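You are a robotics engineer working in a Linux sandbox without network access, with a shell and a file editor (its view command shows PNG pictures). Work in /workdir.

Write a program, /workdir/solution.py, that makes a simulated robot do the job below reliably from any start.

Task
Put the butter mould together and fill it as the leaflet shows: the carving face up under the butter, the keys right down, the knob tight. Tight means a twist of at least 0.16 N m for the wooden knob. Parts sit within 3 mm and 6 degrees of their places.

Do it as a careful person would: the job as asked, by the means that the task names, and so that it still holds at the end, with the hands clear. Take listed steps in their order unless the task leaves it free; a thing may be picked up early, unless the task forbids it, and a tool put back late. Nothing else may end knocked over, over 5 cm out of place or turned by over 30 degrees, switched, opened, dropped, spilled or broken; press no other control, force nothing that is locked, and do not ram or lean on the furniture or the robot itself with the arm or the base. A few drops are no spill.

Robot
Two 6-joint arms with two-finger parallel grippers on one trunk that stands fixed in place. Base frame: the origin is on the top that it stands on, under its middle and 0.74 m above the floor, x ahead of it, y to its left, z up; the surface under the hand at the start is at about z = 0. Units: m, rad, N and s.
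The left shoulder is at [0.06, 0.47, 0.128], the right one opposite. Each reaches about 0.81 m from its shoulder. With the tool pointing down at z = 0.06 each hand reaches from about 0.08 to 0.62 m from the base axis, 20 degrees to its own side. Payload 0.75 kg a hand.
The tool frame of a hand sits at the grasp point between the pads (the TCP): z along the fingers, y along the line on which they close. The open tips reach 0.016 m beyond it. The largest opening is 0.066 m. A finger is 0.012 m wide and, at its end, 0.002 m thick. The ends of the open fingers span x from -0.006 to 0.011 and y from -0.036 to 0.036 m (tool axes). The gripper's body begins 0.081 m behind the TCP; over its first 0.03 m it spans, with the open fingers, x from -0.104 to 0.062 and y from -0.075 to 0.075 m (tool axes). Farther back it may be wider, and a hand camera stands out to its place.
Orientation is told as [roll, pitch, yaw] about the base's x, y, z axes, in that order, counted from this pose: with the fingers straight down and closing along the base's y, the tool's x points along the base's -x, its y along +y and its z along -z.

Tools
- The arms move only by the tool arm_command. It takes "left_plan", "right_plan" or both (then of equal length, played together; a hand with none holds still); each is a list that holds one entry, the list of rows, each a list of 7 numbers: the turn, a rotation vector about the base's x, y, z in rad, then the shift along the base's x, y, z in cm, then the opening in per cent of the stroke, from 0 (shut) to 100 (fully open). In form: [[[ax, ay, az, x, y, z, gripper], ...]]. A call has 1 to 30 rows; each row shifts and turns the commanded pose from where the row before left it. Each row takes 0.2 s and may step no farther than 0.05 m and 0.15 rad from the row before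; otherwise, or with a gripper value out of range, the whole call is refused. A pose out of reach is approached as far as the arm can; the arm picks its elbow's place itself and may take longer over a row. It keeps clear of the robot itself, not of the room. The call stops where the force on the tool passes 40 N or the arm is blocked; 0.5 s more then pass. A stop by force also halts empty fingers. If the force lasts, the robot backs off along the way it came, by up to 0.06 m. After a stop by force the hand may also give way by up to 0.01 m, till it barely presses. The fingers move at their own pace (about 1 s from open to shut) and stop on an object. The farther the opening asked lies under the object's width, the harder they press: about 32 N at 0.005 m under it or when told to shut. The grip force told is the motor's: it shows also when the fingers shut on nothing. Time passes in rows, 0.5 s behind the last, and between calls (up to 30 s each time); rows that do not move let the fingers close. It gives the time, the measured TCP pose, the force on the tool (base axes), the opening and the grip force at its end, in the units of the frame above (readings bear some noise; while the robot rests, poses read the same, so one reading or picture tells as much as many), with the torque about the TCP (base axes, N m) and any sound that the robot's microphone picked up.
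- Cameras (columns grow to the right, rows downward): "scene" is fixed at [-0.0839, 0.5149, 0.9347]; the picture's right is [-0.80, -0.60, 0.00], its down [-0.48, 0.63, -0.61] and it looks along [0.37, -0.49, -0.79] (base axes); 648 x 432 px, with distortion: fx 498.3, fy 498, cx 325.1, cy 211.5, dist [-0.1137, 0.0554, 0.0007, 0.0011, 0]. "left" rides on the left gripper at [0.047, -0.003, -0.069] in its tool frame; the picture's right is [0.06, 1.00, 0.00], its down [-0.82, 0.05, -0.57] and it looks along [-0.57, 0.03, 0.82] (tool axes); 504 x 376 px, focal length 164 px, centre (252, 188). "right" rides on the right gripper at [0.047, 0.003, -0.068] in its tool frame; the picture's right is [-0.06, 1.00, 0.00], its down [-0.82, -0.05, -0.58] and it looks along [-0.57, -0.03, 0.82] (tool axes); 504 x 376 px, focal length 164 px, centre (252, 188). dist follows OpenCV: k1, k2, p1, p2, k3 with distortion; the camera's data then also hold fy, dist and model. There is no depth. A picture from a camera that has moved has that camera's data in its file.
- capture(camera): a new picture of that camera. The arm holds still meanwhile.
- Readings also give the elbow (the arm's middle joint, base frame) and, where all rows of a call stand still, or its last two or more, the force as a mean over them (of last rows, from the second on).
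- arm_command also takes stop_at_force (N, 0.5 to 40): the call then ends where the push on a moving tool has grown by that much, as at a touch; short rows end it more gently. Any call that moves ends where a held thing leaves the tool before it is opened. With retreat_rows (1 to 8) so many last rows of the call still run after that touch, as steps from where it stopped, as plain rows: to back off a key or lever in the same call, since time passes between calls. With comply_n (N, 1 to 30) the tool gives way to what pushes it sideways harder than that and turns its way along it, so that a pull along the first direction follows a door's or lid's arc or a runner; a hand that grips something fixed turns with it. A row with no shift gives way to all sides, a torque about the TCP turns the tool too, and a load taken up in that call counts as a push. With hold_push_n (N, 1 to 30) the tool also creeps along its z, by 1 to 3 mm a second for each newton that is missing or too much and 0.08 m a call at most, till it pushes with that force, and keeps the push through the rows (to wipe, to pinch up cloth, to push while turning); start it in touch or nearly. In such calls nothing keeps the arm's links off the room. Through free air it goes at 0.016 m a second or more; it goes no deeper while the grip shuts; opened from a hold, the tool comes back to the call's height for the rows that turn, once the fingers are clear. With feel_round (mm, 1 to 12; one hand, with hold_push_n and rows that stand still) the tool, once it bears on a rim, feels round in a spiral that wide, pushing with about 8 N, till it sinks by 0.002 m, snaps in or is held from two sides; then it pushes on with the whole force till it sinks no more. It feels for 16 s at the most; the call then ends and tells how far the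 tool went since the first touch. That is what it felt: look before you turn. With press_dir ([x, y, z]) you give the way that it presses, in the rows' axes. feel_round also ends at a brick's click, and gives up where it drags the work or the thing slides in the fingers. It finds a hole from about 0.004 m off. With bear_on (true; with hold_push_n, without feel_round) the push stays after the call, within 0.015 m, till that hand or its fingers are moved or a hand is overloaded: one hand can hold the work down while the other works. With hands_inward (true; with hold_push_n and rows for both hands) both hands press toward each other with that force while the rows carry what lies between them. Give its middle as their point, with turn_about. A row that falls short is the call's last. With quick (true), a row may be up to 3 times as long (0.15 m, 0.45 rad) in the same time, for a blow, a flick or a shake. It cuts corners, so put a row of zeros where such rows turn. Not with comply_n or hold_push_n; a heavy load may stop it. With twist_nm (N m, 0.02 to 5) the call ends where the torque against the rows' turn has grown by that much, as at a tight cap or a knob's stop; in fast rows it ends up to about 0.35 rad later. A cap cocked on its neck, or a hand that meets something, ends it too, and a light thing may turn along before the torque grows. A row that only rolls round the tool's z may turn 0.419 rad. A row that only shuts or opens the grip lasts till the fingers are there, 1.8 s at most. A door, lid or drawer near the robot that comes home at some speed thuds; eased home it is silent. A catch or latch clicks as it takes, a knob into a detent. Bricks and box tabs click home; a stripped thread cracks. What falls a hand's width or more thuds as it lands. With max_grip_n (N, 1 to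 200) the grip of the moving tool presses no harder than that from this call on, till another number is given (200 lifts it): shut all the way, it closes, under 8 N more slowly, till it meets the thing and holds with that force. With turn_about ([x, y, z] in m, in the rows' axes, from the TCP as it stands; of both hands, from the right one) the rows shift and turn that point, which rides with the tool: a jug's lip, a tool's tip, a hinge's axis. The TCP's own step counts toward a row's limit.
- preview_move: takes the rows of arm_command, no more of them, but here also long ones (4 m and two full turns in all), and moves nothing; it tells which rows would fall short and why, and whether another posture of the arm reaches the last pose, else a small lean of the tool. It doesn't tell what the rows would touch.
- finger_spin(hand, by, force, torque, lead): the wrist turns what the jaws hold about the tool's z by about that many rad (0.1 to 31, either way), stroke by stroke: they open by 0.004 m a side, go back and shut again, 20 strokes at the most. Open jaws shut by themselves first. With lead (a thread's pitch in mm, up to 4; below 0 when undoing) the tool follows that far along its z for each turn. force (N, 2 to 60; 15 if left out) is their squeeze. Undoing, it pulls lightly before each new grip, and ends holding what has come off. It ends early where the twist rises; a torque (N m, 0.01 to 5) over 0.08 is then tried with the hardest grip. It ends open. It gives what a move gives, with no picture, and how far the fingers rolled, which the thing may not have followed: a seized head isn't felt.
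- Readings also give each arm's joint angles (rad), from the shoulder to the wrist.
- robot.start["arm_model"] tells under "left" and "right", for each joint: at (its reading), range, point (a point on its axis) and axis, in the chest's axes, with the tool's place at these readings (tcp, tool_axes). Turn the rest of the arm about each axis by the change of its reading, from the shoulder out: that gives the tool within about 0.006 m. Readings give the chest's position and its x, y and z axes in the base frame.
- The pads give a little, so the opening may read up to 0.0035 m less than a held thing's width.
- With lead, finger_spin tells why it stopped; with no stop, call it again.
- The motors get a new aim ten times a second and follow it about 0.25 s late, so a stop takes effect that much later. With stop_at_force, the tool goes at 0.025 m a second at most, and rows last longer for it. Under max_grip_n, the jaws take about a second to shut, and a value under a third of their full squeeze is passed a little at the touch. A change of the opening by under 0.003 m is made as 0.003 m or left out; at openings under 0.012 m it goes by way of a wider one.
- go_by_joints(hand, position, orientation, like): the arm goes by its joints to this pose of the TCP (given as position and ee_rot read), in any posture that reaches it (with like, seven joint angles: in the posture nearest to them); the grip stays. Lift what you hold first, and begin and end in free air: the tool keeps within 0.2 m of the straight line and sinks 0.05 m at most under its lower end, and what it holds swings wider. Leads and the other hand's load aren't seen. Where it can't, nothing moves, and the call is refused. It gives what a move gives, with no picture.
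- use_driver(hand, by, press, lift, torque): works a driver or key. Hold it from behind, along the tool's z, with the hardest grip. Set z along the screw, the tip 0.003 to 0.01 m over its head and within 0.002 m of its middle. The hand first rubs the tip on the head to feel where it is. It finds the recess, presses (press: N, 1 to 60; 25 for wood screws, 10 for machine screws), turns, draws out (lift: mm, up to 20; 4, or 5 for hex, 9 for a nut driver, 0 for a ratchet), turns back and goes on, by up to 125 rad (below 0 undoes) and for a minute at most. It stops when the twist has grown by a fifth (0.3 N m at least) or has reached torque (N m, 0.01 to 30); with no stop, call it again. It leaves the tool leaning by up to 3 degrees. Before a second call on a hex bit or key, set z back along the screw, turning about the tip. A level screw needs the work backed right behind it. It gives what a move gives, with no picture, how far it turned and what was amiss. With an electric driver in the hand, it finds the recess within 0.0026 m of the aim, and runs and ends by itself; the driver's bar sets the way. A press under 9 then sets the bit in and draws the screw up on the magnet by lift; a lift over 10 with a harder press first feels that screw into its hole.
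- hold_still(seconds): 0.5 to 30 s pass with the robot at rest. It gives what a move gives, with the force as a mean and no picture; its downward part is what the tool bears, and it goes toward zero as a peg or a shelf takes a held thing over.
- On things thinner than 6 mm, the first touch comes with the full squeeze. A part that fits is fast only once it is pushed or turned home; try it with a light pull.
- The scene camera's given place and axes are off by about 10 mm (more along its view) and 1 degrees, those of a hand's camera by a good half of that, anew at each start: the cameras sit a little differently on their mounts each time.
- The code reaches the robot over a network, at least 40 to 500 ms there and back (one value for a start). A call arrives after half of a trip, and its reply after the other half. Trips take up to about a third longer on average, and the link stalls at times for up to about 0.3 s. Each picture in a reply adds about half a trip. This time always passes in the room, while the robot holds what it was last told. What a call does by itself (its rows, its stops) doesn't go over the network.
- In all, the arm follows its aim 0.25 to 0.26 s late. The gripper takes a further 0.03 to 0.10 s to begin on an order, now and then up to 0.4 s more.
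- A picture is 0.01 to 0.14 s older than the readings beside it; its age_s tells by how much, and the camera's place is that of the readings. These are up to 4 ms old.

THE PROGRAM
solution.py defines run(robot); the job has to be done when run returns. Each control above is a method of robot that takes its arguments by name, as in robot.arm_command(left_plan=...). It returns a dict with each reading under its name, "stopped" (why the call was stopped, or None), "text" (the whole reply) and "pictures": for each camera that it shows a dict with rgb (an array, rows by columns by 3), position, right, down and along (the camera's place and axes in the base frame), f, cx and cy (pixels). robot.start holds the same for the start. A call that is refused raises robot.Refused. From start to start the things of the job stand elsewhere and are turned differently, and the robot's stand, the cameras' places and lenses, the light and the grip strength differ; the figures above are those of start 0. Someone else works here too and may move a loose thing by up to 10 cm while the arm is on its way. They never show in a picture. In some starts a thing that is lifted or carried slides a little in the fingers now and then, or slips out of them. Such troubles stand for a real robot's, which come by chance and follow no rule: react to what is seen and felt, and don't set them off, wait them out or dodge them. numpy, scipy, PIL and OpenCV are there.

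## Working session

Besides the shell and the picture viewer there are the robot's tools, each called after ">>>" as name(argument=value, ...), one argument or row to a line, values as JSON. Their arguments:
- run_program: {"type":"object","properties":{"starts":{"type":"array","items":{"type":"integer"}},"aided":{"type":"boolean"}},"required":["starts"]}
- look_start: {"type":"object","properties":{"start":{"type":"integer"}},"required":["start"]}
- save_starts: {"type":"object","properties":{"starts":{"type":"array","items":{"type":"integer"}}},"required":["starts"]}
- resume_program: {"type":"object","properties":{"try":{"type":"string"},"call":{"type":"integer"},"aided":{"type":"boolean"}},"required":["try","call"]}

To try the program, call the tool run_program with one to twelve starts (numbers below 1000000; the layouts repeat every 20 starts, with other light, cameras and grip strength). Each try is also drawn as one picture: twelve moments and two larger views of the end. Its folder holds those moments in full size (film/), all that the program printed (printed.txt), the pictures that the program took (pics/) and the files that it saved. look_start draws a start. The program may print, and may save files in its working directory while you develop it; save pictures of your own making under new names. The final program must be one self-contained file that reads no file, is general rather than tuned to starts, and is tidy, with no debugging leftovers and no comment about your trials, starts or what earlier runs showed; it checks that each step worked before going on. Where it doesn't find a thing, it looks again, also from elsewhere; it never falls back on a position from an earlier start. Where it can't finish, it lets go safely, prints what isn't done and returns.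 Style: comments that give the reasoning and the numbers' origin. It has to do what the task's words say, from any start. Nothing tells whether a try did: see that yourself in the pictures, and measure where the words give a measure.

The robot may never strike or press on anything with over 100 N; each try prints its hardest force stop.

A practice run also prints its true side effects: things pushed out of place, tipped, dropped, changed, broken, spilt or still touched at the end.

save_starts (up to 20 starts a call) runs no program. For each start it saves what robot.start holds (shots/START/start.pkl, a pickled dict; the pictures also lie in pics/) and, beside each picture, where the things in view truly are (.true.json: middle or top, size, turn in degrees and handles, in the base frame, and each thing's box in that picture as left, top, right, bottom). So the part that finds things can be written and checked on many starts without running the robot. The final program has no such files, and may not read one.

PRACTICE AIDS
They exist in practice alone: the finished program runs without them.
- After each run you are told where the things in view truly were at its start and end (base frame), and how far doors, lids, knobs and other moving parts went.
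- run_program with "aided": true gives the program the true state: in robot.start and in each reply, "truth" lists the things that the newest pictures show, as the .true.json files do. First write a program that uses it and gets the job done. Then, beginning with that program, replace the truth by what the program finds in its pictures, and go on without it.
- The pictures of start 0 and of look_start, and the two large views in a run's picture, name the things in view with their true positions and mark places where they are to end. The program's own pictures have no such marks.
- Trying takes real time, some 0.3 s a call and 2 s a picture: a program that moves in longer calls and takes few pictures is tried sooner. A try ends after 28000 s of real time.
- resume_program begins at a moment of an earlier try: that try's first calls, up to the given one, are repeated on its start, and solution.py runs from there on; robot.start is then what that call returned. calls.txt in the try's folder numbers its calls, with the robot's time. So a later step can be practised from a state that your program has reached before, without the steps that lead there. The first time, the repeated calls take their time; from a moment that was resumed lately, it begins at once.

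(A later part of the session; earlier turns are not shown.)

```bash
cd /workdir && cat dev/g_job.py dev/x_dev.py
```

```text
# ---------------------------------------------------------------- the job

class Grasp:
    """How a part is taken, across its x: the width there and the fingertips' height on it (mm).

    view gives a cost for the camera's pose in the part's frame; along lists places along the part's y,
    turns the turns (degrees) after which the part looks the same.
    """

    def __init__(self, width, height, opening, view, along=(0,), turns=(0, 180), force=200, tip=TIP):
        self.width, self.height, self.opening = width * MM, height * MM, opening * MM
        self.view, self.along, self.turns, self.force, self.tip = view, along, turns, force, tip

    def pose(self, flip, tilt, along=0):
        R = rot(X * tilt) @ rot(Z * flip * np.pi / 2) @ DOWN
        return pose(Y * along * MM + Z * self.height - R @ self.tip, R)


def from_aside(camera):
    """From 55 mm to one side, the camera sees past a part to its foot."""
    return max(55 - abs(camera[1, 3]) / MM, 0) / 10


def with_an_end(camera):
    """Only an end shows where a side board is along its length; the picture spans 49 degrees up and down."""
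    ends = apply(inv(camera), np.array([[0, -90, 62], [0, 90, 62]]) * MM)
    return max(np.arctan2(-ends[:, 1], ends[:, 2]).max() / DEG - 43, 0)


GRASPS = {END_BOARD: Grasp(56, 56, 66, from_aside), BLOCK: Grasp(54.6, 4, 66, lambda camera: 0),
          SIDE_BOARD: Grasp(12, 45, 30, with_an_end, along=(-30, -20, -10, 10, 20, 30)),
          KEY: Grasp(19, 59, 36, from_aside, turns=[0]), BUTTER: Grasp(52, 26, 66, from_aside, force=4.5),
          PRESSER: Grasp(22, 20, 40, from_aside), 
          KNOB: Grasp(36, 22, 52, lambda camera: 0, turns=range(0, 360, 30), tip=TIP * Z)}
PITCH = 1.25  # mm, of the stud's thread: the knob sinks 1.05 mm in a stroke of 5.3 rad
WRIST = 2.6  # a stroke goes from this reading of the last joint to its opposite; the stops are at 3.05
SEATED = spread([0.5, 0.5, 0.2], [1, 0.7, 1])  # about its place, for a part of the mould


PLAY = {KNOB: spread([1, 1, 2], [0.3, 0.3, 0.01]), PRESSER: spread([1.5, 1.5, 0.5], [0.5, 0.5, 2]),
        BUTTER: spread([1.5, 1.5, 0.5], [0.5, 0.5, 2])}


def back(T, distance):
    """The tool's pose T, drawn back along the fingers."""
    return T @ pose(-distance * Z)


class Job(Bench):
    STANDOFF = 0.06

    def place(self, x, y, z, yaw=0.0):
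        """A pose on the plinth: mm from the middle of its top."""
        return self.plinth.T @ pose(np.array([x, y, z + 22]) * MM, yaw=yaw)

    # ------------------------------------------------------------ choosing a grasp

    def strain(self, hand, poses, opening, body):
        """A cost for going through these poses of the tool: infinite if one is out of reach or not clear."""
        cost, q = 0.0, None
        for T in poses:
            q = hand.solve(T, q)
            if q is None or min(q[2], q[4]) < 0.25:
                return np.inf
            cost = max(cost, 20 * (0.75 - q[2]) + 0.0, 10 * (np.abs(q[[3, 5]]) - hand.chain.range[[3, 5], 1] + 0.3).max())
        gripper = [b for T in poses for b in (*hand.fingers(T, opening), Body(PALM, T))]
        room = min(clearance(a, b) for a in gripper for b in (*self.bodies, self.leaflet, TRUNK) if b is not body)
        return cost + max(8 - room / MM, 0) / 3 if room > 0 else np.inf

    def plan(self, hand, body, routes, tilts=range(-45, 46, 5)):
        """The best (cost, turn of the part's own axes, grasp, route) for taking it along one of the routes."""
        grasp, best = GRASPS[body.shape], (np.inf, None, None, None)
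        options = [(grasp.pose(flip, tilt * DEG, along), (tilt / 30) ** 2 + abs(along) / 30)
                   for flip in (-1, 1) for tilt in tilts for along in grasp.along]
        options = [(G, cost + grasp.view(G @ hand.mount)) for G, cost in options]
        for G, cost in sorted(options, key=lambda option: option[1]):
            if cost >= best[0]:
                break
            there, route = min(((self.strain(hand, [*(Q @ G for Q in route), back(route[-1] @ G, 0.03)],
                                            grasp.width + 8 * MM, body), route)
                                for route in routes), key=lambda t: t[0])
            for turn in np.array(grasp.turns) * DEG:
                if cost + there < best[0]:
                    T = body.T @ pose(yaw=turn) @ G
                    here = self.strain(hand, [T, back(T, self.STANDOFF), shifted(T, 0.04 * Z)], grasp.opening, body)
                    best = min(best, (cost + there + here, turn, G, route), key=lambda t: t[0])
        return best

    # ------------------------------------------------------------ taking and leaving

    def pick(self, hand, body, routes, **options):
        grasp = GRASPS[body.shape]
        cost, turn, G, route = self.plan(hand, body, routes, **options)
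        if cost == np.inf:
            raise Trouble(f"no way to take the {body.name}")
        body.T = body.T @ pose(yaw=turn)
        hand.opening = grasp.opening
        hand.sync()
        hand.travel(back(body.T @ G, self.STANDOFF))
        self.look(hand, {body: spread([2, 2, 0.7], [0.5, 0.5, 2])})
        hand.move(back(body.T @ G, 0.025))
        self.look(hand, {body: spread([1, 1, 0.5], [0.3, 0.3, 1])})
        hand.move(body.T @ G, pace=0.005)
        hand.grip(0, max_grip_n=grasp.force)
        hand.load, hand.hold = body, inv(hand.T) @ body.T
        hand.hold[1, 3] = 0
        body.score = 0.75
        hand.move(shifted(hand.T, 0.035 * Z), pace=0.006)
        self.look(hand)
        return route

    def release(self, hand, home, play=10 * MM):
        body = hand.load
        body.T = body.home = home
        hand.grip(hand.width + play)
        hand.load = None
        hand.move(back(hand.T, 0.035))
        self.inspect(hand)

    def watch(self, hand):
        """A look at the mould and what has been put into it."""
        return self.look(hand, {b: PLAY.get(b.shape, SEATED) for b in self.bodies if b.home is not None}, self.plinth)

    def inspect(self, hand):
        """Looks at the mould from above, with its length across the picture."""
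        for lean in range(0, 50, 5):
            R = rot(X * -hand.sign * lean * DEG) @ DOWN
            T = pose(self.place(-5, 0, 80)[:3, 3] - 0.06 * R[:, 2], R)
            q = hand.solve(T)
            if q is not None and q[2] > 0.7:
                break
        hand.opening = STROKE
        hand.travel(T)
        self.watch(hand)

    def enter(self, hand, mouth, way, point=np.zeros(3), shift=np.zeros(3)):
        """Pecks at an opening till the load's point has gone in, and returns the aim's correction.

        mouth() gives the load's pose at the opening, which it enters along way. The openings leave
        0.5 to 1 mm to each side, and the arm scatters by 0.5 mm, however finely it is told to move.
        So it tries, and shifts its aim by the miss; being soft, it presses on a rim with 5 N or so.
        """
        for depth in np.linspace(4.5, 7, 16) * MM:
            T = mouth()
            hand.bring(shifted(T, shift + depth * way), pace=0.0025)
            miss = apply(T, point) - apply(hand.T @ hand.hold, point)
            self.watch(hand)
            if (apply(hand.load.T, point) - apply(mouth(), point)) @ way > 1.8 * MM:
                return shift
            shift = shift + 0.5 * (miss - way * (miss @ way))
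            hand.bring(shifted(mouth(), shift - 6 * MM * way), rest=1)
        raise Trouble(f"the {hand.load.name} does not go in")

    def hover(self, hand, where):
        """Comes down to the load's pose where(), checking on the way."""
        hand.travel(shifted(where(), 0.022 * Z) @ inv(hand.hold))
        self.watch(hand)
        hand.bring(where(), pace=0.005)
        self.watch(hand)

    # ------------------------------------------------------------ the leaflet's steps

    def set_end_board(self, side):
        hand, goal = self.left, self.place(0, side * SLOT_Y, -8)
        routes = [[shifted(goal, 0.025 * Z), goal]]
        body = min((b for b in self.ends if b.home is None), key=lambda b: self.plan(hand, b, routes)[0])
        self.pick(hand, body, routes)
        self.hover(hand, lambda: shifted(goal, 0.015 * Z))
        shift = self.enter(hand, lambda: shifted(goal, 8 * MM * Z), -Z)
        hand.bring(shifted(goal, shift - MM * Z), pace=0.0025)
        self.watch(hand)
        self.release(hand, goal)

    def lay_block(self):
        """Tilted, the block passes between the end boards with 2 mm to spare at each end."""
        hand, goal = self.left, self.place(0, 0, 0)

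        def tilted(angle, height):
            low = 49.4 * abs(np.sin(angle * DEG))
            return goal @ pose(Z * (height + low + 6) * MM, rot(X * angle * DEG)) @ pose(-6 * MM * Z)

        routes = [[tilted(a, 68), tilted(a, 30), tilted(a, 4), tilted(a / 2, 3), goal] for a in (-22, 22)]
        route = self.pick(hand, self.block, routes)
        self.hover(hand, lambda: route[0])
        for T in (*route[1:4], shifted(goal, -MM * Z)):
            hand.bring(T, pace=0.005)
            self.watch(hand)
        self.release(hand, goal)

    def slide_side_board(self, side):
        """Led in askew, the board takes one tenon first; that end board then yields as it seeks the other."""
        hand, goal = self.left, self.place(side * 34, 0, 0)
        way = -side * goal[:3, 0]
        routes = [[self.place(side * 82, 0, 30), self.place(side * 82, 0, 0), goal]]
        body = min((b for b in self.sides if b.home is None), key=lambda b: self.plan(hand, b, routes)[0])
        self.pick(hand, body, routes)
        second, first = sorted(self.ends, key=lambda b: b.T[1, 3])

        def tenon(end):
            """Where the tenon ends: x and y on the plinth, in mm."""
            tips = apply(inv(self.plinth.T) @ end.T, np.array([[-64, 0, 40], [64, 0, 40]]) * MM)
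            return max(tips, key=lambda p: side * p[0])[:2] / MM

        def facing(end, askew, out=0, height=0.2):
            """The board's pose with its mortise at this tenon's end, the other mortise askew mm farther out."""
            x, y = tenon(end)
            mortise = np.sign(y) * SLOT_Y
            yaw = side * askew / (2 * mortise)
            return self.place(x + side * out, y, height, yaw) @ pose(np.array([side * 6, -mortise, 0]) * MM)

        self.hover(hand, lambda: facing(first, 8, 7, 8))
        # Pressed onto the plinth, the board turns level in the fingers, and its height is known.
        hand.bring(facing(first, 8, 7, -4), pace=0.004)
        view = self.watch(hand)
        hand.mask(view)
        body.T = pose(body.T[:3, 3] * [1, 1, 0] + goal[2, 3] * Z, yaw=yaw_of(body.T))
        fit([view], [body], {body: STANDING}, 3)
        hand.hold = inv(hand.T) @ body.T
        hand.bring(facing(first, 8, 9, 3), facing(first, 8, 7), pace=0.003)
        shift = np.zeros(3)
        for end, askew in ((first, 8), (second, -7)):
            point = np.array([0, np.sign(tenon(end)[1]) * SLOT_Y, 0]) * MM
            shift = self.enter(hand, lambda: facing(end, askew), way, point, shift)
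        for x in (52, 43, 35, 33, 33, 33):
            T = self.place(side * x, (tenon(first)[1] + tenon(second)[1]) / 4, 0.2)
            hand.bring(shifted(T, shift), pace=0.003)
            shift = shift + 0.5 * (T - hand.T @ hand.hold)[:3, 3]
            self.watch(hand)
            if (goal - body.T)[:3, 3] @ way < 0.7 * MM:
                break
        self.release(hand, goal)

    def drive_key(self, side, end):
        hand = self.right
        turn = 0 if side > 0 else np.pi
        goal = self.place(side * 49.5, end * SLOT_Y, 8, turn)
        board = max(self.ends, key=lambda b: end * b.T[1, 3])
        routes = [[goal @ pose([5 * MM, 0, 0.045]), goal]]
        body = min((b for b in self.keys if b.home is None), key=lambda b: self.plan(hand, b, routes)[0])
        self.pick(hand, body, routes)

        def mouth():
            slots = apply(inv(self.plinth.T) @ board.T, np.array([[-50.5, 0, 50], [50.5, 0, 50]]) * MM)
            return self.place(*max(slots, key=lambda p: side * p[0]) / MM - [0, 0, 22], turn)

        self.hover(hand, lambda: mouth() @ pose([4 * MM, 0, 0.009]))
        shift = self.enter(hand, mouth, -Z)
        for depth in (18, 30, 38):
            hand.bring(shifted(mouth(), shift - depth * MM * Z), pace=0.004)
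            self.watch(hand)
        self.release(hand, goal)

    def drop_butter(self):
        hand, goal = self.right, self.place(0, 0, 12)
        low = self.place(0, 0, 41)
        self.pick(hand, self.butter, [[self.place(0, 0, 75), low]])
        self.hover(hand, lambda: self.place(0, 0, 69))
        shift = self.enter(hand, lambda: self.place(0, 0, 62), -Z)
        hand.bring(shifted(low, shift), pace=0.004)
        self.watch(hand)
        self.release(hand, goal, 6 * MM)

    def lay_presser(self):
        hand, goal = self.right, self.place(0, 0, 50)
        self.pick(hand, self.presser, [[self.place(0, 0, 75), goal]])
        self.hover(hand, lambda: self.place(0, 0, 69))
        shift = self.enter(hand, lambda: self.place(0, 0, 62), -Z)
        hand.bring(shifted(goal, shift - MM * Z), pace=0.004)
        self.watch(hand)
        self.release(hand, goal)

    def hand_over(self, hand, body):
        """Stands a part on the free table in front of the plinth, where both arms reach it."""
        spots = [self.place(-135, y, -22, yaw * DEG) for y in (-40, 0, 40) for yaw in range(0, 360, 45)]
        spot = self.pick(hand, body, [[shifted(T, 0.04 * Z), T] for T in spots])[-1]
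        self.hover(hand, lambda: shifted(spot, 8 * MM * Z))
        hand.bring(shifted(spot, -1.5 * MM * Z), pace=0.003)
        self.watch(hand)
        hand.grip(GRASPS[body.shape].opening)
        hand.load = None
        hand.move(back(hand.T, 0.045))
        self.look(hand, {body: spread([1, 1, 0.5], [0.3, 0.3, 1])})
        self.park(hand)

    def screw_knob(self):
        """The wrist turns the knob, so the hand must stand upright over the stud."""
        knob, grasp = self.knob, GRASPS[KNOB]
        routes = [[self.place(0, 0, z, yaw * DEG) for z in (110, 90)] for yaw in range(0, 360, 30)]
        hand = max(self.hands, key=lambda h: h.sign * self.plinth.T[1, 3])
        if self.plan(hand, knob, routes, [0])[0] == np.inf:
            self.hand_over(self.right, knob)
        elif hand is self.left:
            self.park(self.right)
        above = self.pick(hand, knob, routes, tilts=[0])[-1]
        G = grasp.pose(1, 0)
        # The knob is round, so it may count as turned any way in the fingers.
        hand.hold = hand.hold @ pose(yaw=-yaw_of(G @ hand.hold))
        first = yaw_of(above) + WRIST - hand._reach(above @ G)[5]

        def on_stud(height, turn=0.0):
            """The knob's pose so many mm above its seat, after this much of a stroke."""
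            x, y, _ = apply(self.presser.T, 32 * MM * Z)
            z = self.presser.home[2, 3] + (32 + height - PITCH * turn / (2 * np.pi)) * MM
            return pose([x, y, z], yaw=first - turn)

        self.hover(hand, lambda: on_stud(19))
        self.enter(hand, lambda: on_stud(12), -Z)
        height, tight = 8.0, False
        for stroke in range(12):
            if height > 1.5:
                # A light grip slips at about 0.15 N m, should the knob get to its seat early.
                hand.grip(0, max_grip_n=12)
                turned = 2 * WRIST
                hand.move(*[on_stud(height - 0.5, t) @ G for t in np.linspace(0, turned, 5)[1:]], pace=0.014)
            else:
                turned, tight = self.tighten(hand, lambda turn: on_stud(height - 0.5, turn) @ G)
            height -= PITCH * turned / (2 * np.pi)
            hand.load, knob.home = None, on_stud(height)
            hand.grip(grasp.opening)
            if tight:
                break
            hand.move(*[on_stud(height, t) @ G for t in np.linspace(turned, 0, 5)[1:]], pace=0.014)
            knob.T = knob.home
            self.watch(hand)
            height = (knob.T - self.presser.home)[2, 3] / MM - 32
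            hand.move(on_stud(height) @ G)
        else:
            raise Trouble("the knob does not get tight")
        hand.move(back(hand.T, 0.035))
        self.watch(hand)

    def tighten(self, hand, at):
        """Turns step by step through the tool's poses at(turn). Returns how far, and whether it is tight.

        On its seat the knob takes 0.7 N m more for each rad. The reading includes 0.04 N m of friction
        in the wrist and has as much noise, so three readings must show 0.26 N m on average.
        """
        hand.grip(0, max_grip_n=30)
        turned, twists = 0.0, [0.0]
        while turned < 2 * WRIST - 0.2:
            turned += 0.2 if twists[-1] < 0.12 else 0.04
            hand.move(at(turned), pace=0.005)
            twists.append(-hand.twist)
            # A weak grip may slip sooner, and a little less is still tight.
            if np.mean(twists[-3:]) > 0.26 or (len(twists) > 15 and np.mean(twists[-15:]) > 0.21):
                return turned, True
        return turned, False

    def steps(self):
        return [("survey", self.survey),
                ("far end board", lambda: self.set_end_board(-1)),
                ("near end board", lambda: self.set_end_board(1)),
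                ("carved block", self.lay_block),
                ("front side board", lambda: self.slide_side_board(1)),
                ("back side board", lambda: self.slide_side_board(-1)),
                ("park", lambda: self.park(self.left)),
                *[("key", lambda s=s, e=e: self.drive_key(s, e)) for e in (1, -1) for s in (1, -1)],
                ("butter", self.drop_butter),
                ("presser", self.lay_presser),
                ("knob", self.screw_knob),
                ("park", lambda: [self.park(h) for h in self.hands])]
# ---- development shim: logs, checkpoints
import pickle, io, os, time, traceback, json
CFG = json.load(open('/workdir/dev/cfg.json')) if os.path.exists('/workdir/dev/cfg.json') else {}
np.set_printoptions(linewidth=200, suppress=True, precision=2)
LOG = dict(views=[], lines=[], calls=0, truth=None, t=0, label='')
def note(*a):
    LOG['lines'].append(f"[{LOG['calls']} {LOG['t']:.0f}s] " + ' '.join(str(x) for x in a))
class Proxy:
    def __init__(s, robot): s.r = robot; s.start = robot.start; s.Refused = robot.Refused
    def __getattr__(s, name):
        def call(**k):
            try: r = getattr(s.r, name)(**k)
            except s.r.Refused as e: note('REFUSED', name, e); raise
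            LOG['calls'] += 1; LOG['t'] = r.get('t', LOG['t']); LOG['reply'] = r
            if r.get('truth') is not None and name == 'capture': _moved(r['truth']); LOG['truth'] = r['truth']
            if r.get('stopped'): note('STOPPED', name, r['stopped'])
            if r.get('sound') or 'ound' in r.get('text', '').replace('round', ''): note('SOUND', r.get('sound'), [l for l in r['text'].split('\n') if 'ound' in l])
            if name not in ('arm_command', 'capture', 'go_by_joints'): note(name, k, r['text'][:700].replace('\n', ' | '))
            return r
        return call
SEEN = []
def _moved(truth):
    new = [t for t in truth if not any(t['name'] == o['name'] and norm(np.array(t['centre']) - o['centre']) < 0.0025 and abs(wrap(t['yaw'] - o['yaw'], 360)) < 3 and abs(t['tilt'] - o['tilt']) < 3 for o in SEEN)]
    if new and LOG['label'] != 'survey' and SEEN: note('   true', *[f"{t['name'].split()[-2]} {t['centre']} {t['yaw']} {t['tilt']};" for t in new])
    SEEN.extend(new)
def _names(): return {id(v): k for k, v in globals().items() if isinstance(v, (Shape, type)) and k[0] != '_' and (isinstance(v, Shape) or v.__module__ == __name__)}
def dumps(o):
    N = _names(); f = io.BytesIO()
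    class P(pickle.Pickler):
        def persistent_id(s, x): return 'ROBOT' if isinstance(x, Proxy) else N.get(id(x))
    P(f).dump(o); return f.getvalue()
def loads(b, robot=None):
    class U(pickle.Unpickler):
        def persistent_load(s, k): return robot if k == 'ROBOT' else globals()[k]
    return U(io.BytesIO(b)).load()
def rel(job, T):
    A = inv(job.plinth.T) @ T; R = A[:3, :3]
    if R[0, 0] < 0: R = R @ rot(Z * np.pi)
    return f'{A[:3, 3] / MM - [0, 0, 22]} {rotvec(R) / DEG}'
def wrap_method(cls, name, after):
    f = getattr(cls, name)
    def g(s, *a, **k):
        r = f(s, *a, **k); after(s, r, *a, **k); return r
    setattr(cls, name, g)
def keep(job, hand, view, tag=''):
    LOG['views'].append(dict(rgb=view.rgb, T=view.T, told=view.told, q=view.q, f=view.f, blind=np.packbits(view.blind), side=hand.side, width=view.width, call=LOG['calls'], label=LOG['label'] + tag,
        bodies=[(b.shape, b.T, b.name) for b in job.bodies], load=job.bodies.index(hand.load) if hand.load else None, hold=hand.hold, mount=hand.mount, lens=hand.lens, truth=LOG['truth']))
def _look(s, view, hand, focus=None, anchor=None, **k):
    keep(s, hand, view)
    o = f'look#{len(LOG["views"]) - 1} {view.score:.2f} left {hand.leftover * 1000}'
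    if hand.load: o += f'\n      load {hand.load.score:.2f} at {rel(s, hand.load.T)} tips {apply(inv(hand.hold), TIP) / MM} {rotvec(hand.hold[:3, :3].T @ GRASPS[hand.load.shape].pose(np.sign(hand.hold[0, 1]) * -1, 0)[:3, :3].T) / DEG}'
    for b in focus or {}:
        if b.home is None: o += f'\n      {b.name} {b.score:.2f} at {rel(s, b.T)}'
        elif b.shape is END_BOARD or not hand.load: o += f'\n      {b.name[0]} {b.score:.2f} at {gap(b.T, b.home) / np.repeat([MM, DEG], 3)}'
    note(o)
def install():
    wrap_method(Bench, 'look', _look)
    wrap_method(Bench, 'glance', lambda s, v, hand, *a: keep(s, hand, v, ' glance'))
    wrap_method(Job, 'plan', lambda s, r, hand, body, *a, **k: note('plan', hand.side, body.name, f'{r[0]:.2f}', r[1], None if r[2] is None else f'z {r[2][:3, 2]} x {r[2][:3, 0]}'))
    def _mv(s, r, *T, n='', **k):
        p = s.hold[:3, 3] if s.load else TIP
        note(n, s.side[0], 'off', (apply(s.T, p) - apply(T[-1], p)) / MM, gap(s.T, T[-1])[3:] / DEG, f'q2 {s.q[2]:.2f}', 'F', LOG['reply'].get(s.side + '_contact_force'), f'tw {s.twist:.2f} w {s.width / MM:.1f}')
    for n in ('travel', 'move'): wrap_method(Hand, n, lambda s, r, *T, n=n, **k: _mv(s, r, *T, n=n))
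    wrap_method(Job, 'enter', lambda s, r, *a, **k: note('entered', r))
    wrap_method(Hand, 'grip', lambda s, r, o, **k: note('grip', o, '->', s.width, LOG['reply'].get(s.side + '_grasp_force')))
def run(robot):
    install(); robot = Proxy(robot); first = 0; checks = {}
    try:
        if CFG.get('resume'):
            old = pickle.load(open(f"/workdir/runs/{CFG['resume']}/checks.pkl", 'rb')); first = CFG['first']
            job = loads(old[first][1], robot); LOG['calls'] = old[first][0]
            checks = {k: v for k, v in old.items() if k < first}
        else:
            job = Job(robot)
        if robot.start.get('truth'): _moved(robot.start['truth'])
        for i, (name, step) in enumerate(job.steps()):
            if i < first: continue
            checks[i] = (LOG['calls'], dumps(job)); LOG['label'] = name
            if i >= CFG.get('last', 99): break
            note('=====', i, name); t = time.process_time(); step()
            print(i, name, 'from call', checks[i][0], 'to', LOG['calls'], f"t {LOG['t']:.0f} cpu {time.process_time() - t:.0f}")
            if i == 0:
                for b in job.bodies: note(b.name, rel(job, b.T), getattr(b, 'score', ''))
            checks[i + 1] = (LOG['calls'], dumps(job))
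    except Exception:
        note(traceback.format_exc()); print(traceback.format_exc()[-600:])
    open('log.txt', 'w').write('\n'.join(LOG['lines']) + '\n'); open('views.pkl', 'wb').write(dumps(LOG['views'])); pickle.dump(checks, open('checks.pkl', 'wb'))
```

```bash
cd /workdir && cat dev/lg.py dev/show.py dev/lib.py dev/lay.py; ls runs | tail -20; ls start0/pics
```

```text
import sys,glob,re
# lg.py run step[,step] [maxlines] : compact log of steps
f=(glob.glob(f'/workdir/runs/{sys.argv[1]}/log.txt')+glob.glob(f'/workdir/runs/{sys.argv[1]}*/log.txt'))[0];steps=sys.argv[2].split(',');on=False;out=[]
for l in open(f).read().split('\n'):
    m=re.search(r'===== (\d+)',l)
    if m: on=m.group(1) in steps
    if on:
        l=re.sub(r'\[(\d+) \d+s\]',r'\1',l);l=re.sub(r' +',' ',l).replace('[ ','[').replace(' ]',']')
        l=re.sub(r"-?\d+\.\d\d+",lambda m:m.group(0) if m.string[m.end():m.end()+3] in (" at"," le") else f"{float(m.group(0)):.1f}",l) if 'fine' not in sys.argv else l
        if 'left [' in l and 'all' not in sys.argv: l=l[:l.index(' left [')]
        if l.startswith(' ') and out and not l.startswith(' File'): out[-1]+=' |'+l
        else: out.append(l)
a=[x for x in sys.argv[3:] if ':' in x]
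if a: i,j=a[0].split(':');out=out[int(i) if i else None:int(j) if j else None]
if 'looks' in sys.argv: out=[l for l in out if ' move ' not in l and ' travel ' not in l]
print('\n'.join(l[:260] for l in out))
exec(open('/workdir/dev/lib.py').read())
# show.py run idx,idx [scale] [crop x0,y0,x1,y1] [raw]
V=load_views(sys.argv[1]);idx=[int(i) for i in sys.argv[2].split(',')];sc=float(sys.argv[3]) if len(sys.argv)>3 else 1.3
crop=tuple(map(int,sys.argv[4].split(','))) if len(sys.argv)>4 and ',' in sys.argv[4] else None
ims=[];lab=[]
for i in idx:
    v=V[i];finger_blind(v)
    if 'both' in sys.argv: ims.append(overlay(v,[],sc,crop));lab.append('')
    ims.append(overlay(v,[] if 'raw' in sys.argv else v.bodies,sc,crop));lab.append(f"{i} {v.e['label']}")
grid(ims,cols=max(1,min(len(ims),int(1990//ims[0].shape[1]) if 'both' not in sys.argv else 2)),labels=lab)
import pickle,sys,os
for _f in ('g_geom','g_shape','g_models','g_vision','g_hand','g_bench','g_job'):
  if os.path.exists(f'/workdir/dev/{_f}.py'):
    exec(compile(open(f'/workdir/dev/{_f}.py').read(),_f,'exec'))
from PIL import Image,ImageDraw
np.set_printoptions(linewidth=200,suppress=True,precision=2)
def truth_bodies(things):
    out=[]
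    M={'mould plinth':PLINTH,'end board':END_BOARD,'side board':SIDE_BOARD,'walnut key':KEY,'carved block':BLOCK,'butter block':BUTTER,'presser plate':PRESSER,'wooden knob':KNOB,'mould board':MOULD_TRAY,'butter board':BUTTER_TRAY}
    for t in things:
        if t['name'] in M:
            c=t['centre'];out.append(Body(M[t['name']],pose([c[0],c[1],t['foot_top_z'][0]],yaw=(t['yaw']+90)*DEG),t['name']))
    return out
def start_truth(s):
    import json
    return json.load(open(f'/workdir/shots/{s%20}/pics/000_scene.true.json'))['things']
def overlay(view,bodies,scale=2,crop=None,gamma=0.8,sp=2.5,blind=False):
    a=(255*(view.rgb/255.)**gamma).astype(np.uint8)
    if blind: a=np.where(view.blind[...,None],a//2+np.array([60,0,0],np.uint8),a)
    x0,y0,x1,y1=crop or (0,0,*view.size)
    im=Image.fromarray(a).crop((x0,y0,x1,y1)).resize((int((x1-x0)*scale),int((y1-y0)*scale)),Image.BICUBIC);d=ImageDraw.Draw(im)
    for b in bodies:
        e=Edges(view,b,[o for o in bodies if o is not b],sp)
        for (u,v) in (e.uv+0.5-[x0,y0])*scale: d.rectangle([u-0.5,v-0.5,u+0.5,v+0.5],fill=(0,255,255))
    return np.array(im)
def grid(ims,out='/workdir/pics/a.png',cols=2,labels=None):
    H=max(i.shape[0] for i in ims);W=max(i.shape[1] for i in ims)
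    im=Image.new('RGB',(W*cols,H*((len(ims)+cols-1)//cols)))
    for i,a in enumerate(ims):
        p=Image.fromarray(a)
        if labels is not None: ImageDraw.Draw(p).text((4,4),str(labels[i]),fill=(255,255,0))
        im.paste(p,((i%cols)*W,(i//cols)*H))
    im.save(out)
def dark_mask(v):
    g=cv2.GaussianBlur(v.rgb,(0,0),1.5).astype(int)
    m=((g.max(2)<75)&(g[...,0]-g[...,2]<12))|(g.max(2)<35)
    m=cv2.morphologyEx(m.astype(np.uint8),cv2.MORPH_OPEN,np.ones((7,7)))
    n,l=cv2.connectedComponents(m);keep=set(l[:,0])|set(l[:,-1])|set(l[-1]);keep.discard(0)
    return cv2.dilate(np.isin(l,list(keep)).astype(np.uint8),np.ones((7,7)))>0
def load_cams(runs=('007_start1','007_start15','007_start18')):
    out=[]
    for r in runs:
        P=pickle.load(open(f'/workdir/runs/{r}/cams.pkl','rb'));B=truth_bodies(start_truth(P['s']));V=[]
        for e in P['views']:
            v=View(e['pic']);v.T=e['T'];v.blind=dark_mask(v);v.hand=e['hand'];v.sharp=not(P['s']==18 and e['hand']=='left');V.append(v)
        out.append((B,V))
    return out
def ortho(items,o,a,b,ra,rb,px=6,top=6,lift=1.5,tick=10):
    """items: (view, body, all bodies); plane o+u*a+v*b in the body's frame (mm); seen from the side of a x b"""
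    o,a,b=(np.array(t,float) for t in(o,a,b));n=np.cross(a,b)
    U,W=np.meshgrid(np.arange(ra[0],ra[1],1/px)+.5/px,np.arange(rb[1],rb[0],-1/px)-.5/px)
    L=(o+U[...,None]*a+W[...,None]*b)*MM;c=[]
    for v,body,B in items:
        cen=apply(body.T,L.mean((0,1)));d=v.T[:3,3]-cen;cs=unit(d)@body.T[:3,:3]@n
        uv,dep=v.project(apply(body.T,L[::20,::20].reshape(-1,3)))
        if cs>0.25 and v.sharp and v.shows(uv,dep).mean()>0.6: c.append((cs**0.8/norm(d),v,body,B))
    c.sort(key=lambda t:-t[0]);acc=0;wt=1e-9
    for s,v,body,B in c[:top]:
        P=apply(body.T,L);uv,dep=v.project(P);im=cv2.remap(v.rgb.astype(np.float32),uv.astype(np.float32),None,cv2.INTER_CUBIC)
        w=v.shows(uv,dep).astype(np.float32);Ps=apply(body.T,L[::4,::4]+n*lift*MM);hid=np.zeros(Ps.shape[:2],bool)
        for ob in B:
            if ob.shape not in (MOULD_TRAY,BUTTER_TRAY) or body is ob: hid|=ob.hides(v.T[:3,3],Ps.reshape(-1,3)).reshape(hid.shape)
        w=w*(1.001-cv2.resize(hid.astype(np.float32),w.shape[::-1]))*s**4
        acc=acc+im*w[...,None];wt=wt+w
    im=np.clip(acc/wt[...,None],0,255);lo,hi=np.percentile(im,[0.5,99.5]);im=(255*np.clip((im-lo)/(hi-lo),0,1)**0.7).astype(np.uint8)
    p=Image.fromarray(im);d=ImageDraw.Draw(p)
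    for u in range(int(np.ceil(ra[0]/tick))*tick,int(ra[1]),tick):
        d.text(((u-ra[0])*px+2,0),str(u),fill=(0,255,255))
        for w in range(int(np.ceil(rb[0]/tick))*tick,int(rb[1]),tick):
            x,y=(u-ra[0])*px,(rb[1]-w)*px;d.line([x-2,y,x+2,y],fill=(0,255,255));d.line([x,y-2,x,y+2],fill=(0,255,255));d.text((0,y-5),str(w),fill=(0,255,255))
    return np.array(p)
class Fake:
    def __init__(s,start): s.start=start
def fake(s): return Fake(pickle.load(open(f'/workdir/shots/{s%20}/start.pkl','rb')))
def survey_data(run):
    P=pickle.load(open(f'/workdir/runs/{run}/log.pkl','rb'));H={s:Hand(Fake(P['start']),s) for s in('left','right')};V={'left':[],'right':[]}
    for e in P['log']:
        T=e['told'];v=View(dict(rgb=e['rgb'],f=e['f'],cx=252,cy=188,position=T[:3,3],right=T[:3,0],down=T[:3,1],along=T[:3,2]));v.q=e['q'];v.width=0.066;v.hand=H[e['side']];V[e['side']].append(v);H[e['side']].lenses=[e['lens']]
    return P,H,V
_src=open('/workdir/dev/x_dev.py').read()
exec(_src[_src.index('import pickle'):_src.index('def install')])
import glob
def rundir(run):
    run=str(run)
    return run if os.path.isdir(run) else (glob.glob(f'/workdir/runs/{run}')+glob.glob(f'/workdir/runs/{run}*'))[0]
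def load_views(run):
    out=[]
    for e in loads(open(rundir(run)+'/views.pkl','rb').read()):
        T=e['told'];v=View(dict(rgb=e['rgb'],f=e['f'],cx=252,cy=188,position=T[:3,3],right=T[:3,0],down=T[:3,1],along=T[:3,2]))
        v.T=e['T'];v.q=e['q'];v.width=e['width'];v.e=e;v.blind=np.unpackbits(e['blind']).reshape(v.blind.shape)>0
        v.bodies=[Body(*b) for b in e['bodies']];out.append(v)
    return out
def load_job(run,i): return loads(pickle.load(open(rundir(run)+'/checks.pkl','rb'))[i][1])
def finger_blind(v):
    h=Hand.__new__(Hand);h.lenses=[v.e['mount']];h.errors=np.zeros(15);h.mask(v)
def plot(series,w=640,h=260,title='',xy=False):
    im=Image.new('RGB',(w,h),'white');d=ImageDraw.Draw(im);cols=['red','blue','green','orange','purple','black']
    S=[(np.asarray(s[0],float),np.asarray(s[1],float)) if xy else (np.arange(len(s)),np.asarray(s,float)) for s in series]
    x0,x1=min(s[0].min() for s in S),max(s[0].max() for s in S);y0,y1=min(s[1].min() for s in S),max(s[1].max() for s in S)
    f=lambda x,y:(35+(x-x0)/(x1-x0+1e-9)*(w-45),h-15-(y-y0)/(y1-y0+1e-9)*(h-30))
    for y in np.linspace(y0,y1,5): d.line([f(x0,y),f(x1,y)],fill=(220,220,220));d.text((0,f(x0,y)[1]-5),f'{y:.1f}',fill='black')
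    for x in np.linspace(x0,x1,5): d.text((f(x,y0)[0]-12,h-12),f'{x:.1f}',fill='black')
    for (x,y),c in zip(S,cols*5):
        P=[f(a,b) for a,b in zip(x,y)];d.line(P,fill=c)
        for p in P: d.rectangle([p[0]-1,p[1]-1,p[0]+1,p[1]+1],fill=c)
    d.text((50,0),title,fill='black');return np.array(im)
exec(open('/workdir/dev/lib.py').read())
for s in range(20):
    T=start_truth(s);y0=[t for t in T if t['name']=='mould plinth'][0]['centre'][1]
    o=f'{s:2d} y0={y0*1000:4.0f}'
    for t in T:
        n={'end board':'E','carved block':'C','butter block':'B','presser plate':'P','wooden knob':'K'}.get(t['name'])
        if n:
            c=t['centre'];o+=f" {n}({c[0]*1000:.0f},{(c[1]-y0)*1000:.0f},z{t['foot_top_z'][0]*1000:.0f},{wrap(t['yaw']+90,180):.0f}{',t%d'%t['tilt'] if t['tilt'] else ''})"
    print(o)
022_start1
022_start15
023_start1
024_start1
025_start1
026_start1
027_start1
028_start1
029_start0
029_start10
029_start11
029_start15
029_start2
029_start3
029_start4
029_start5
029_start6
029_start7
029_start8
029_start9
000_left.json
000_left.png
000_right.json
000_right.png
000_scene.json
000_scene.png
```

View /workdir/start0/pics/000_scene.png

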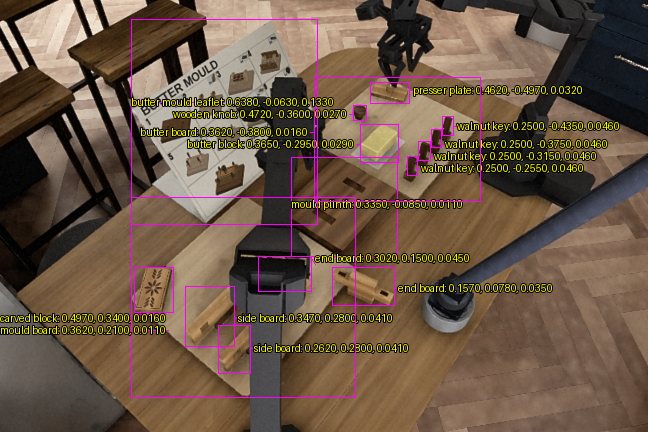

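```bash
cd /workdir && python3 dev/lay.py && ls runs/029_start8 runs/029_start8/film && cat runs/029_start8/printed.txt
```

```text
 0 y0= -85 E(302,235,z10,0) E(157,163,z0,9) C(497,425,z10,36) B(365,-210,z10,0) P(462,-412,z10,-73) K(472,-275,z10,0)
 1 y0=  15 E(302,235,z10,0) E(302,165,z10,0) C(453,262,z10,-66) B(365,-210,z10,0) P(334,-346,z10,20) K(472,-275,z10,0)
 2 y0=  15 E(305,305,z10,89) E(302,165,z10,0) C(481,367,z10,41) B(365,-210,z10,0) P(459,-394,z10,-74) K(440,-275,z10,-65)
 3 y0=  15 E(302,235,z10,0) E(218,151,z10,-1) C(488,313,z10,-53) B(463,-177,z10,24) P(389,-446,z10,-78) K(472,-275,z10,0)
 4 y0=  15 E(302,235,z10,0) E(302,330,z10,87) C(479,296,z10,65) B(422,-176,z10,-75) P(502,-339,z10,-90) K(472,-275,z10,0)
 5 y0=  15 E(301,397,z10,-88) E(302,165,z10,0) C(482,326,z10,-29) B(472,-103,z0,-2,t9) P(385,-403,z10,75) K(472,-275,z10,0)
 6 y0=  15 E(302,235,z10,0) E(302,165,z10,0) C(506,373,z10,-58) B(428,-179,z10,19) P(502,-360,z10,-66) K(472,-275,z10,0)
 7 y0= -85 E(302,235,z10,0) E(302,165,z10,0) C(450,389,z10,-9) B(344,-162,z10,72) P(374,-434,z10,-13) K(396,-274,z10,53)
 8 y0=  15 E(302,235,z10,0) E(293,146,z10,-14) C(449,229,z10,29) B(371,-178,z10,-88) P(361,-335,z10,-64) K(455,-282,z10,38)
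 9 y0= -85 E(302,235,z10,0) E(220,443,z10,83) C(455,290,z10,-6) B(464,-184,z10,2) P(328,-458,z10,-25) K(386,-277,z10,-30)
10 y0=  15 E(302,235,z10,0) E(158,148,z0,-5) C(464,256,z10,-2) B(383,-191,z10,86) P(386,-392,z10,-76) K(472,-275,z10,0)
11 y0=  65 E(302,235,z10,0) E(283,174,z10,-5) C(468,231,z10,22) B(466,-188,z10,-31) P(453,-413,z10,-77) K(472,-275,z10,0)
12 y0=  15 E(302,235,z10,0) E(302,165,z10,0) C(468,246,z10,37) B(404,-165,z10,86) P(346,-394,z10,13) K(438,-287,z10,-77)
13 y0=  15 E(302,235,z10,0) E(162,134,z0,17) C(481,274,z10,20) B(343,-199,z10,86) P(370,-392,z10,-7) K(472,-275,z10,0)
14 y0= -85 E(302,235,z10,0) E(213,148,z10,4) C(452,264,z10,-59) B(386,-214,z10,-62) P(467,-378,z10,-19) K(472,-275,z10,0)
15 y0=  65 E(302,235,z10,0) E(302,165,z10,0) C(499,363,z10,33) B(393,-152,z10,-90) P(328,-459,z10,-74) K(442,-285,z10,-18)
16 y0=  65 E(302,235,z10,0) E(302,165,z10,0) C(486,420,z10,86) B(355,-199,z10,-13) P(404,-397,z10,83) K(472,-275,z10,0)
17 y0=  15 E(305,289,z10,87) E(178,126,z0,71) C(419,373,z10,80) B(411,-204,z10,-90) P(358,-424,z10,80) K(472,-275,z10,0)
18 y0=  15 E(302,235,z10,0) E(302,165,z10,0) C(490,327,z10,12) B(425,-179,z10,88) P(401,-356,z10,-4) K(472,-275,z10,0)
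19 y0= -85 E(302,235,z10,0) E(297,461,z10,-85) C(505,281,z10,46) B(365,-210,z10,0) P(508,-371,z10,-41) K(472,-275,z10,0)
runs/029_start8:
calls.txt
checks.pkl
film
film.png
log.txt
pics
printed.txt
solution.py
views.pkl

runs/029_start8/film:
00_0s.png
01_45s.png
02_70s.png
03_114s.png
04_204s.png
05_287s.png
06_355s.png
07_492s.png
08_680s.png
09_897s.png
10_1002s.png
11_1156s.png
0 survey from call 0 to 44 t 116 cpu 30
1 far end board from call 44 to 68 t 192 cpu 2
2 near end board from call 68 to 92 t 240 cpu 2
3 carved block from call 92 to 118 t 298 cpu 4
4 front side board from call 118 to 149 t 365 cpu 5
5 back side board from call 149 to 208 t 471 cpu 7
6 park from call 208 to 209 t 478 cpu 0
7 key from call 209 to 234 t 529 cpu 3
8 key from call 234 to 269 t 601 cpu 4
9 key from call 269 to 294 t 654 cpu 3
10 key from call 294 to 320 t 712 cpu 3
11 butter from call 320 to 341 t 758 cpu 3
12 presser from call 341 to 362 t 803 cpu 2
13 knob from call 362 to 491 t 1147 cpu 8
14 park from call 491 to 493 t 1156 cpu 0
```

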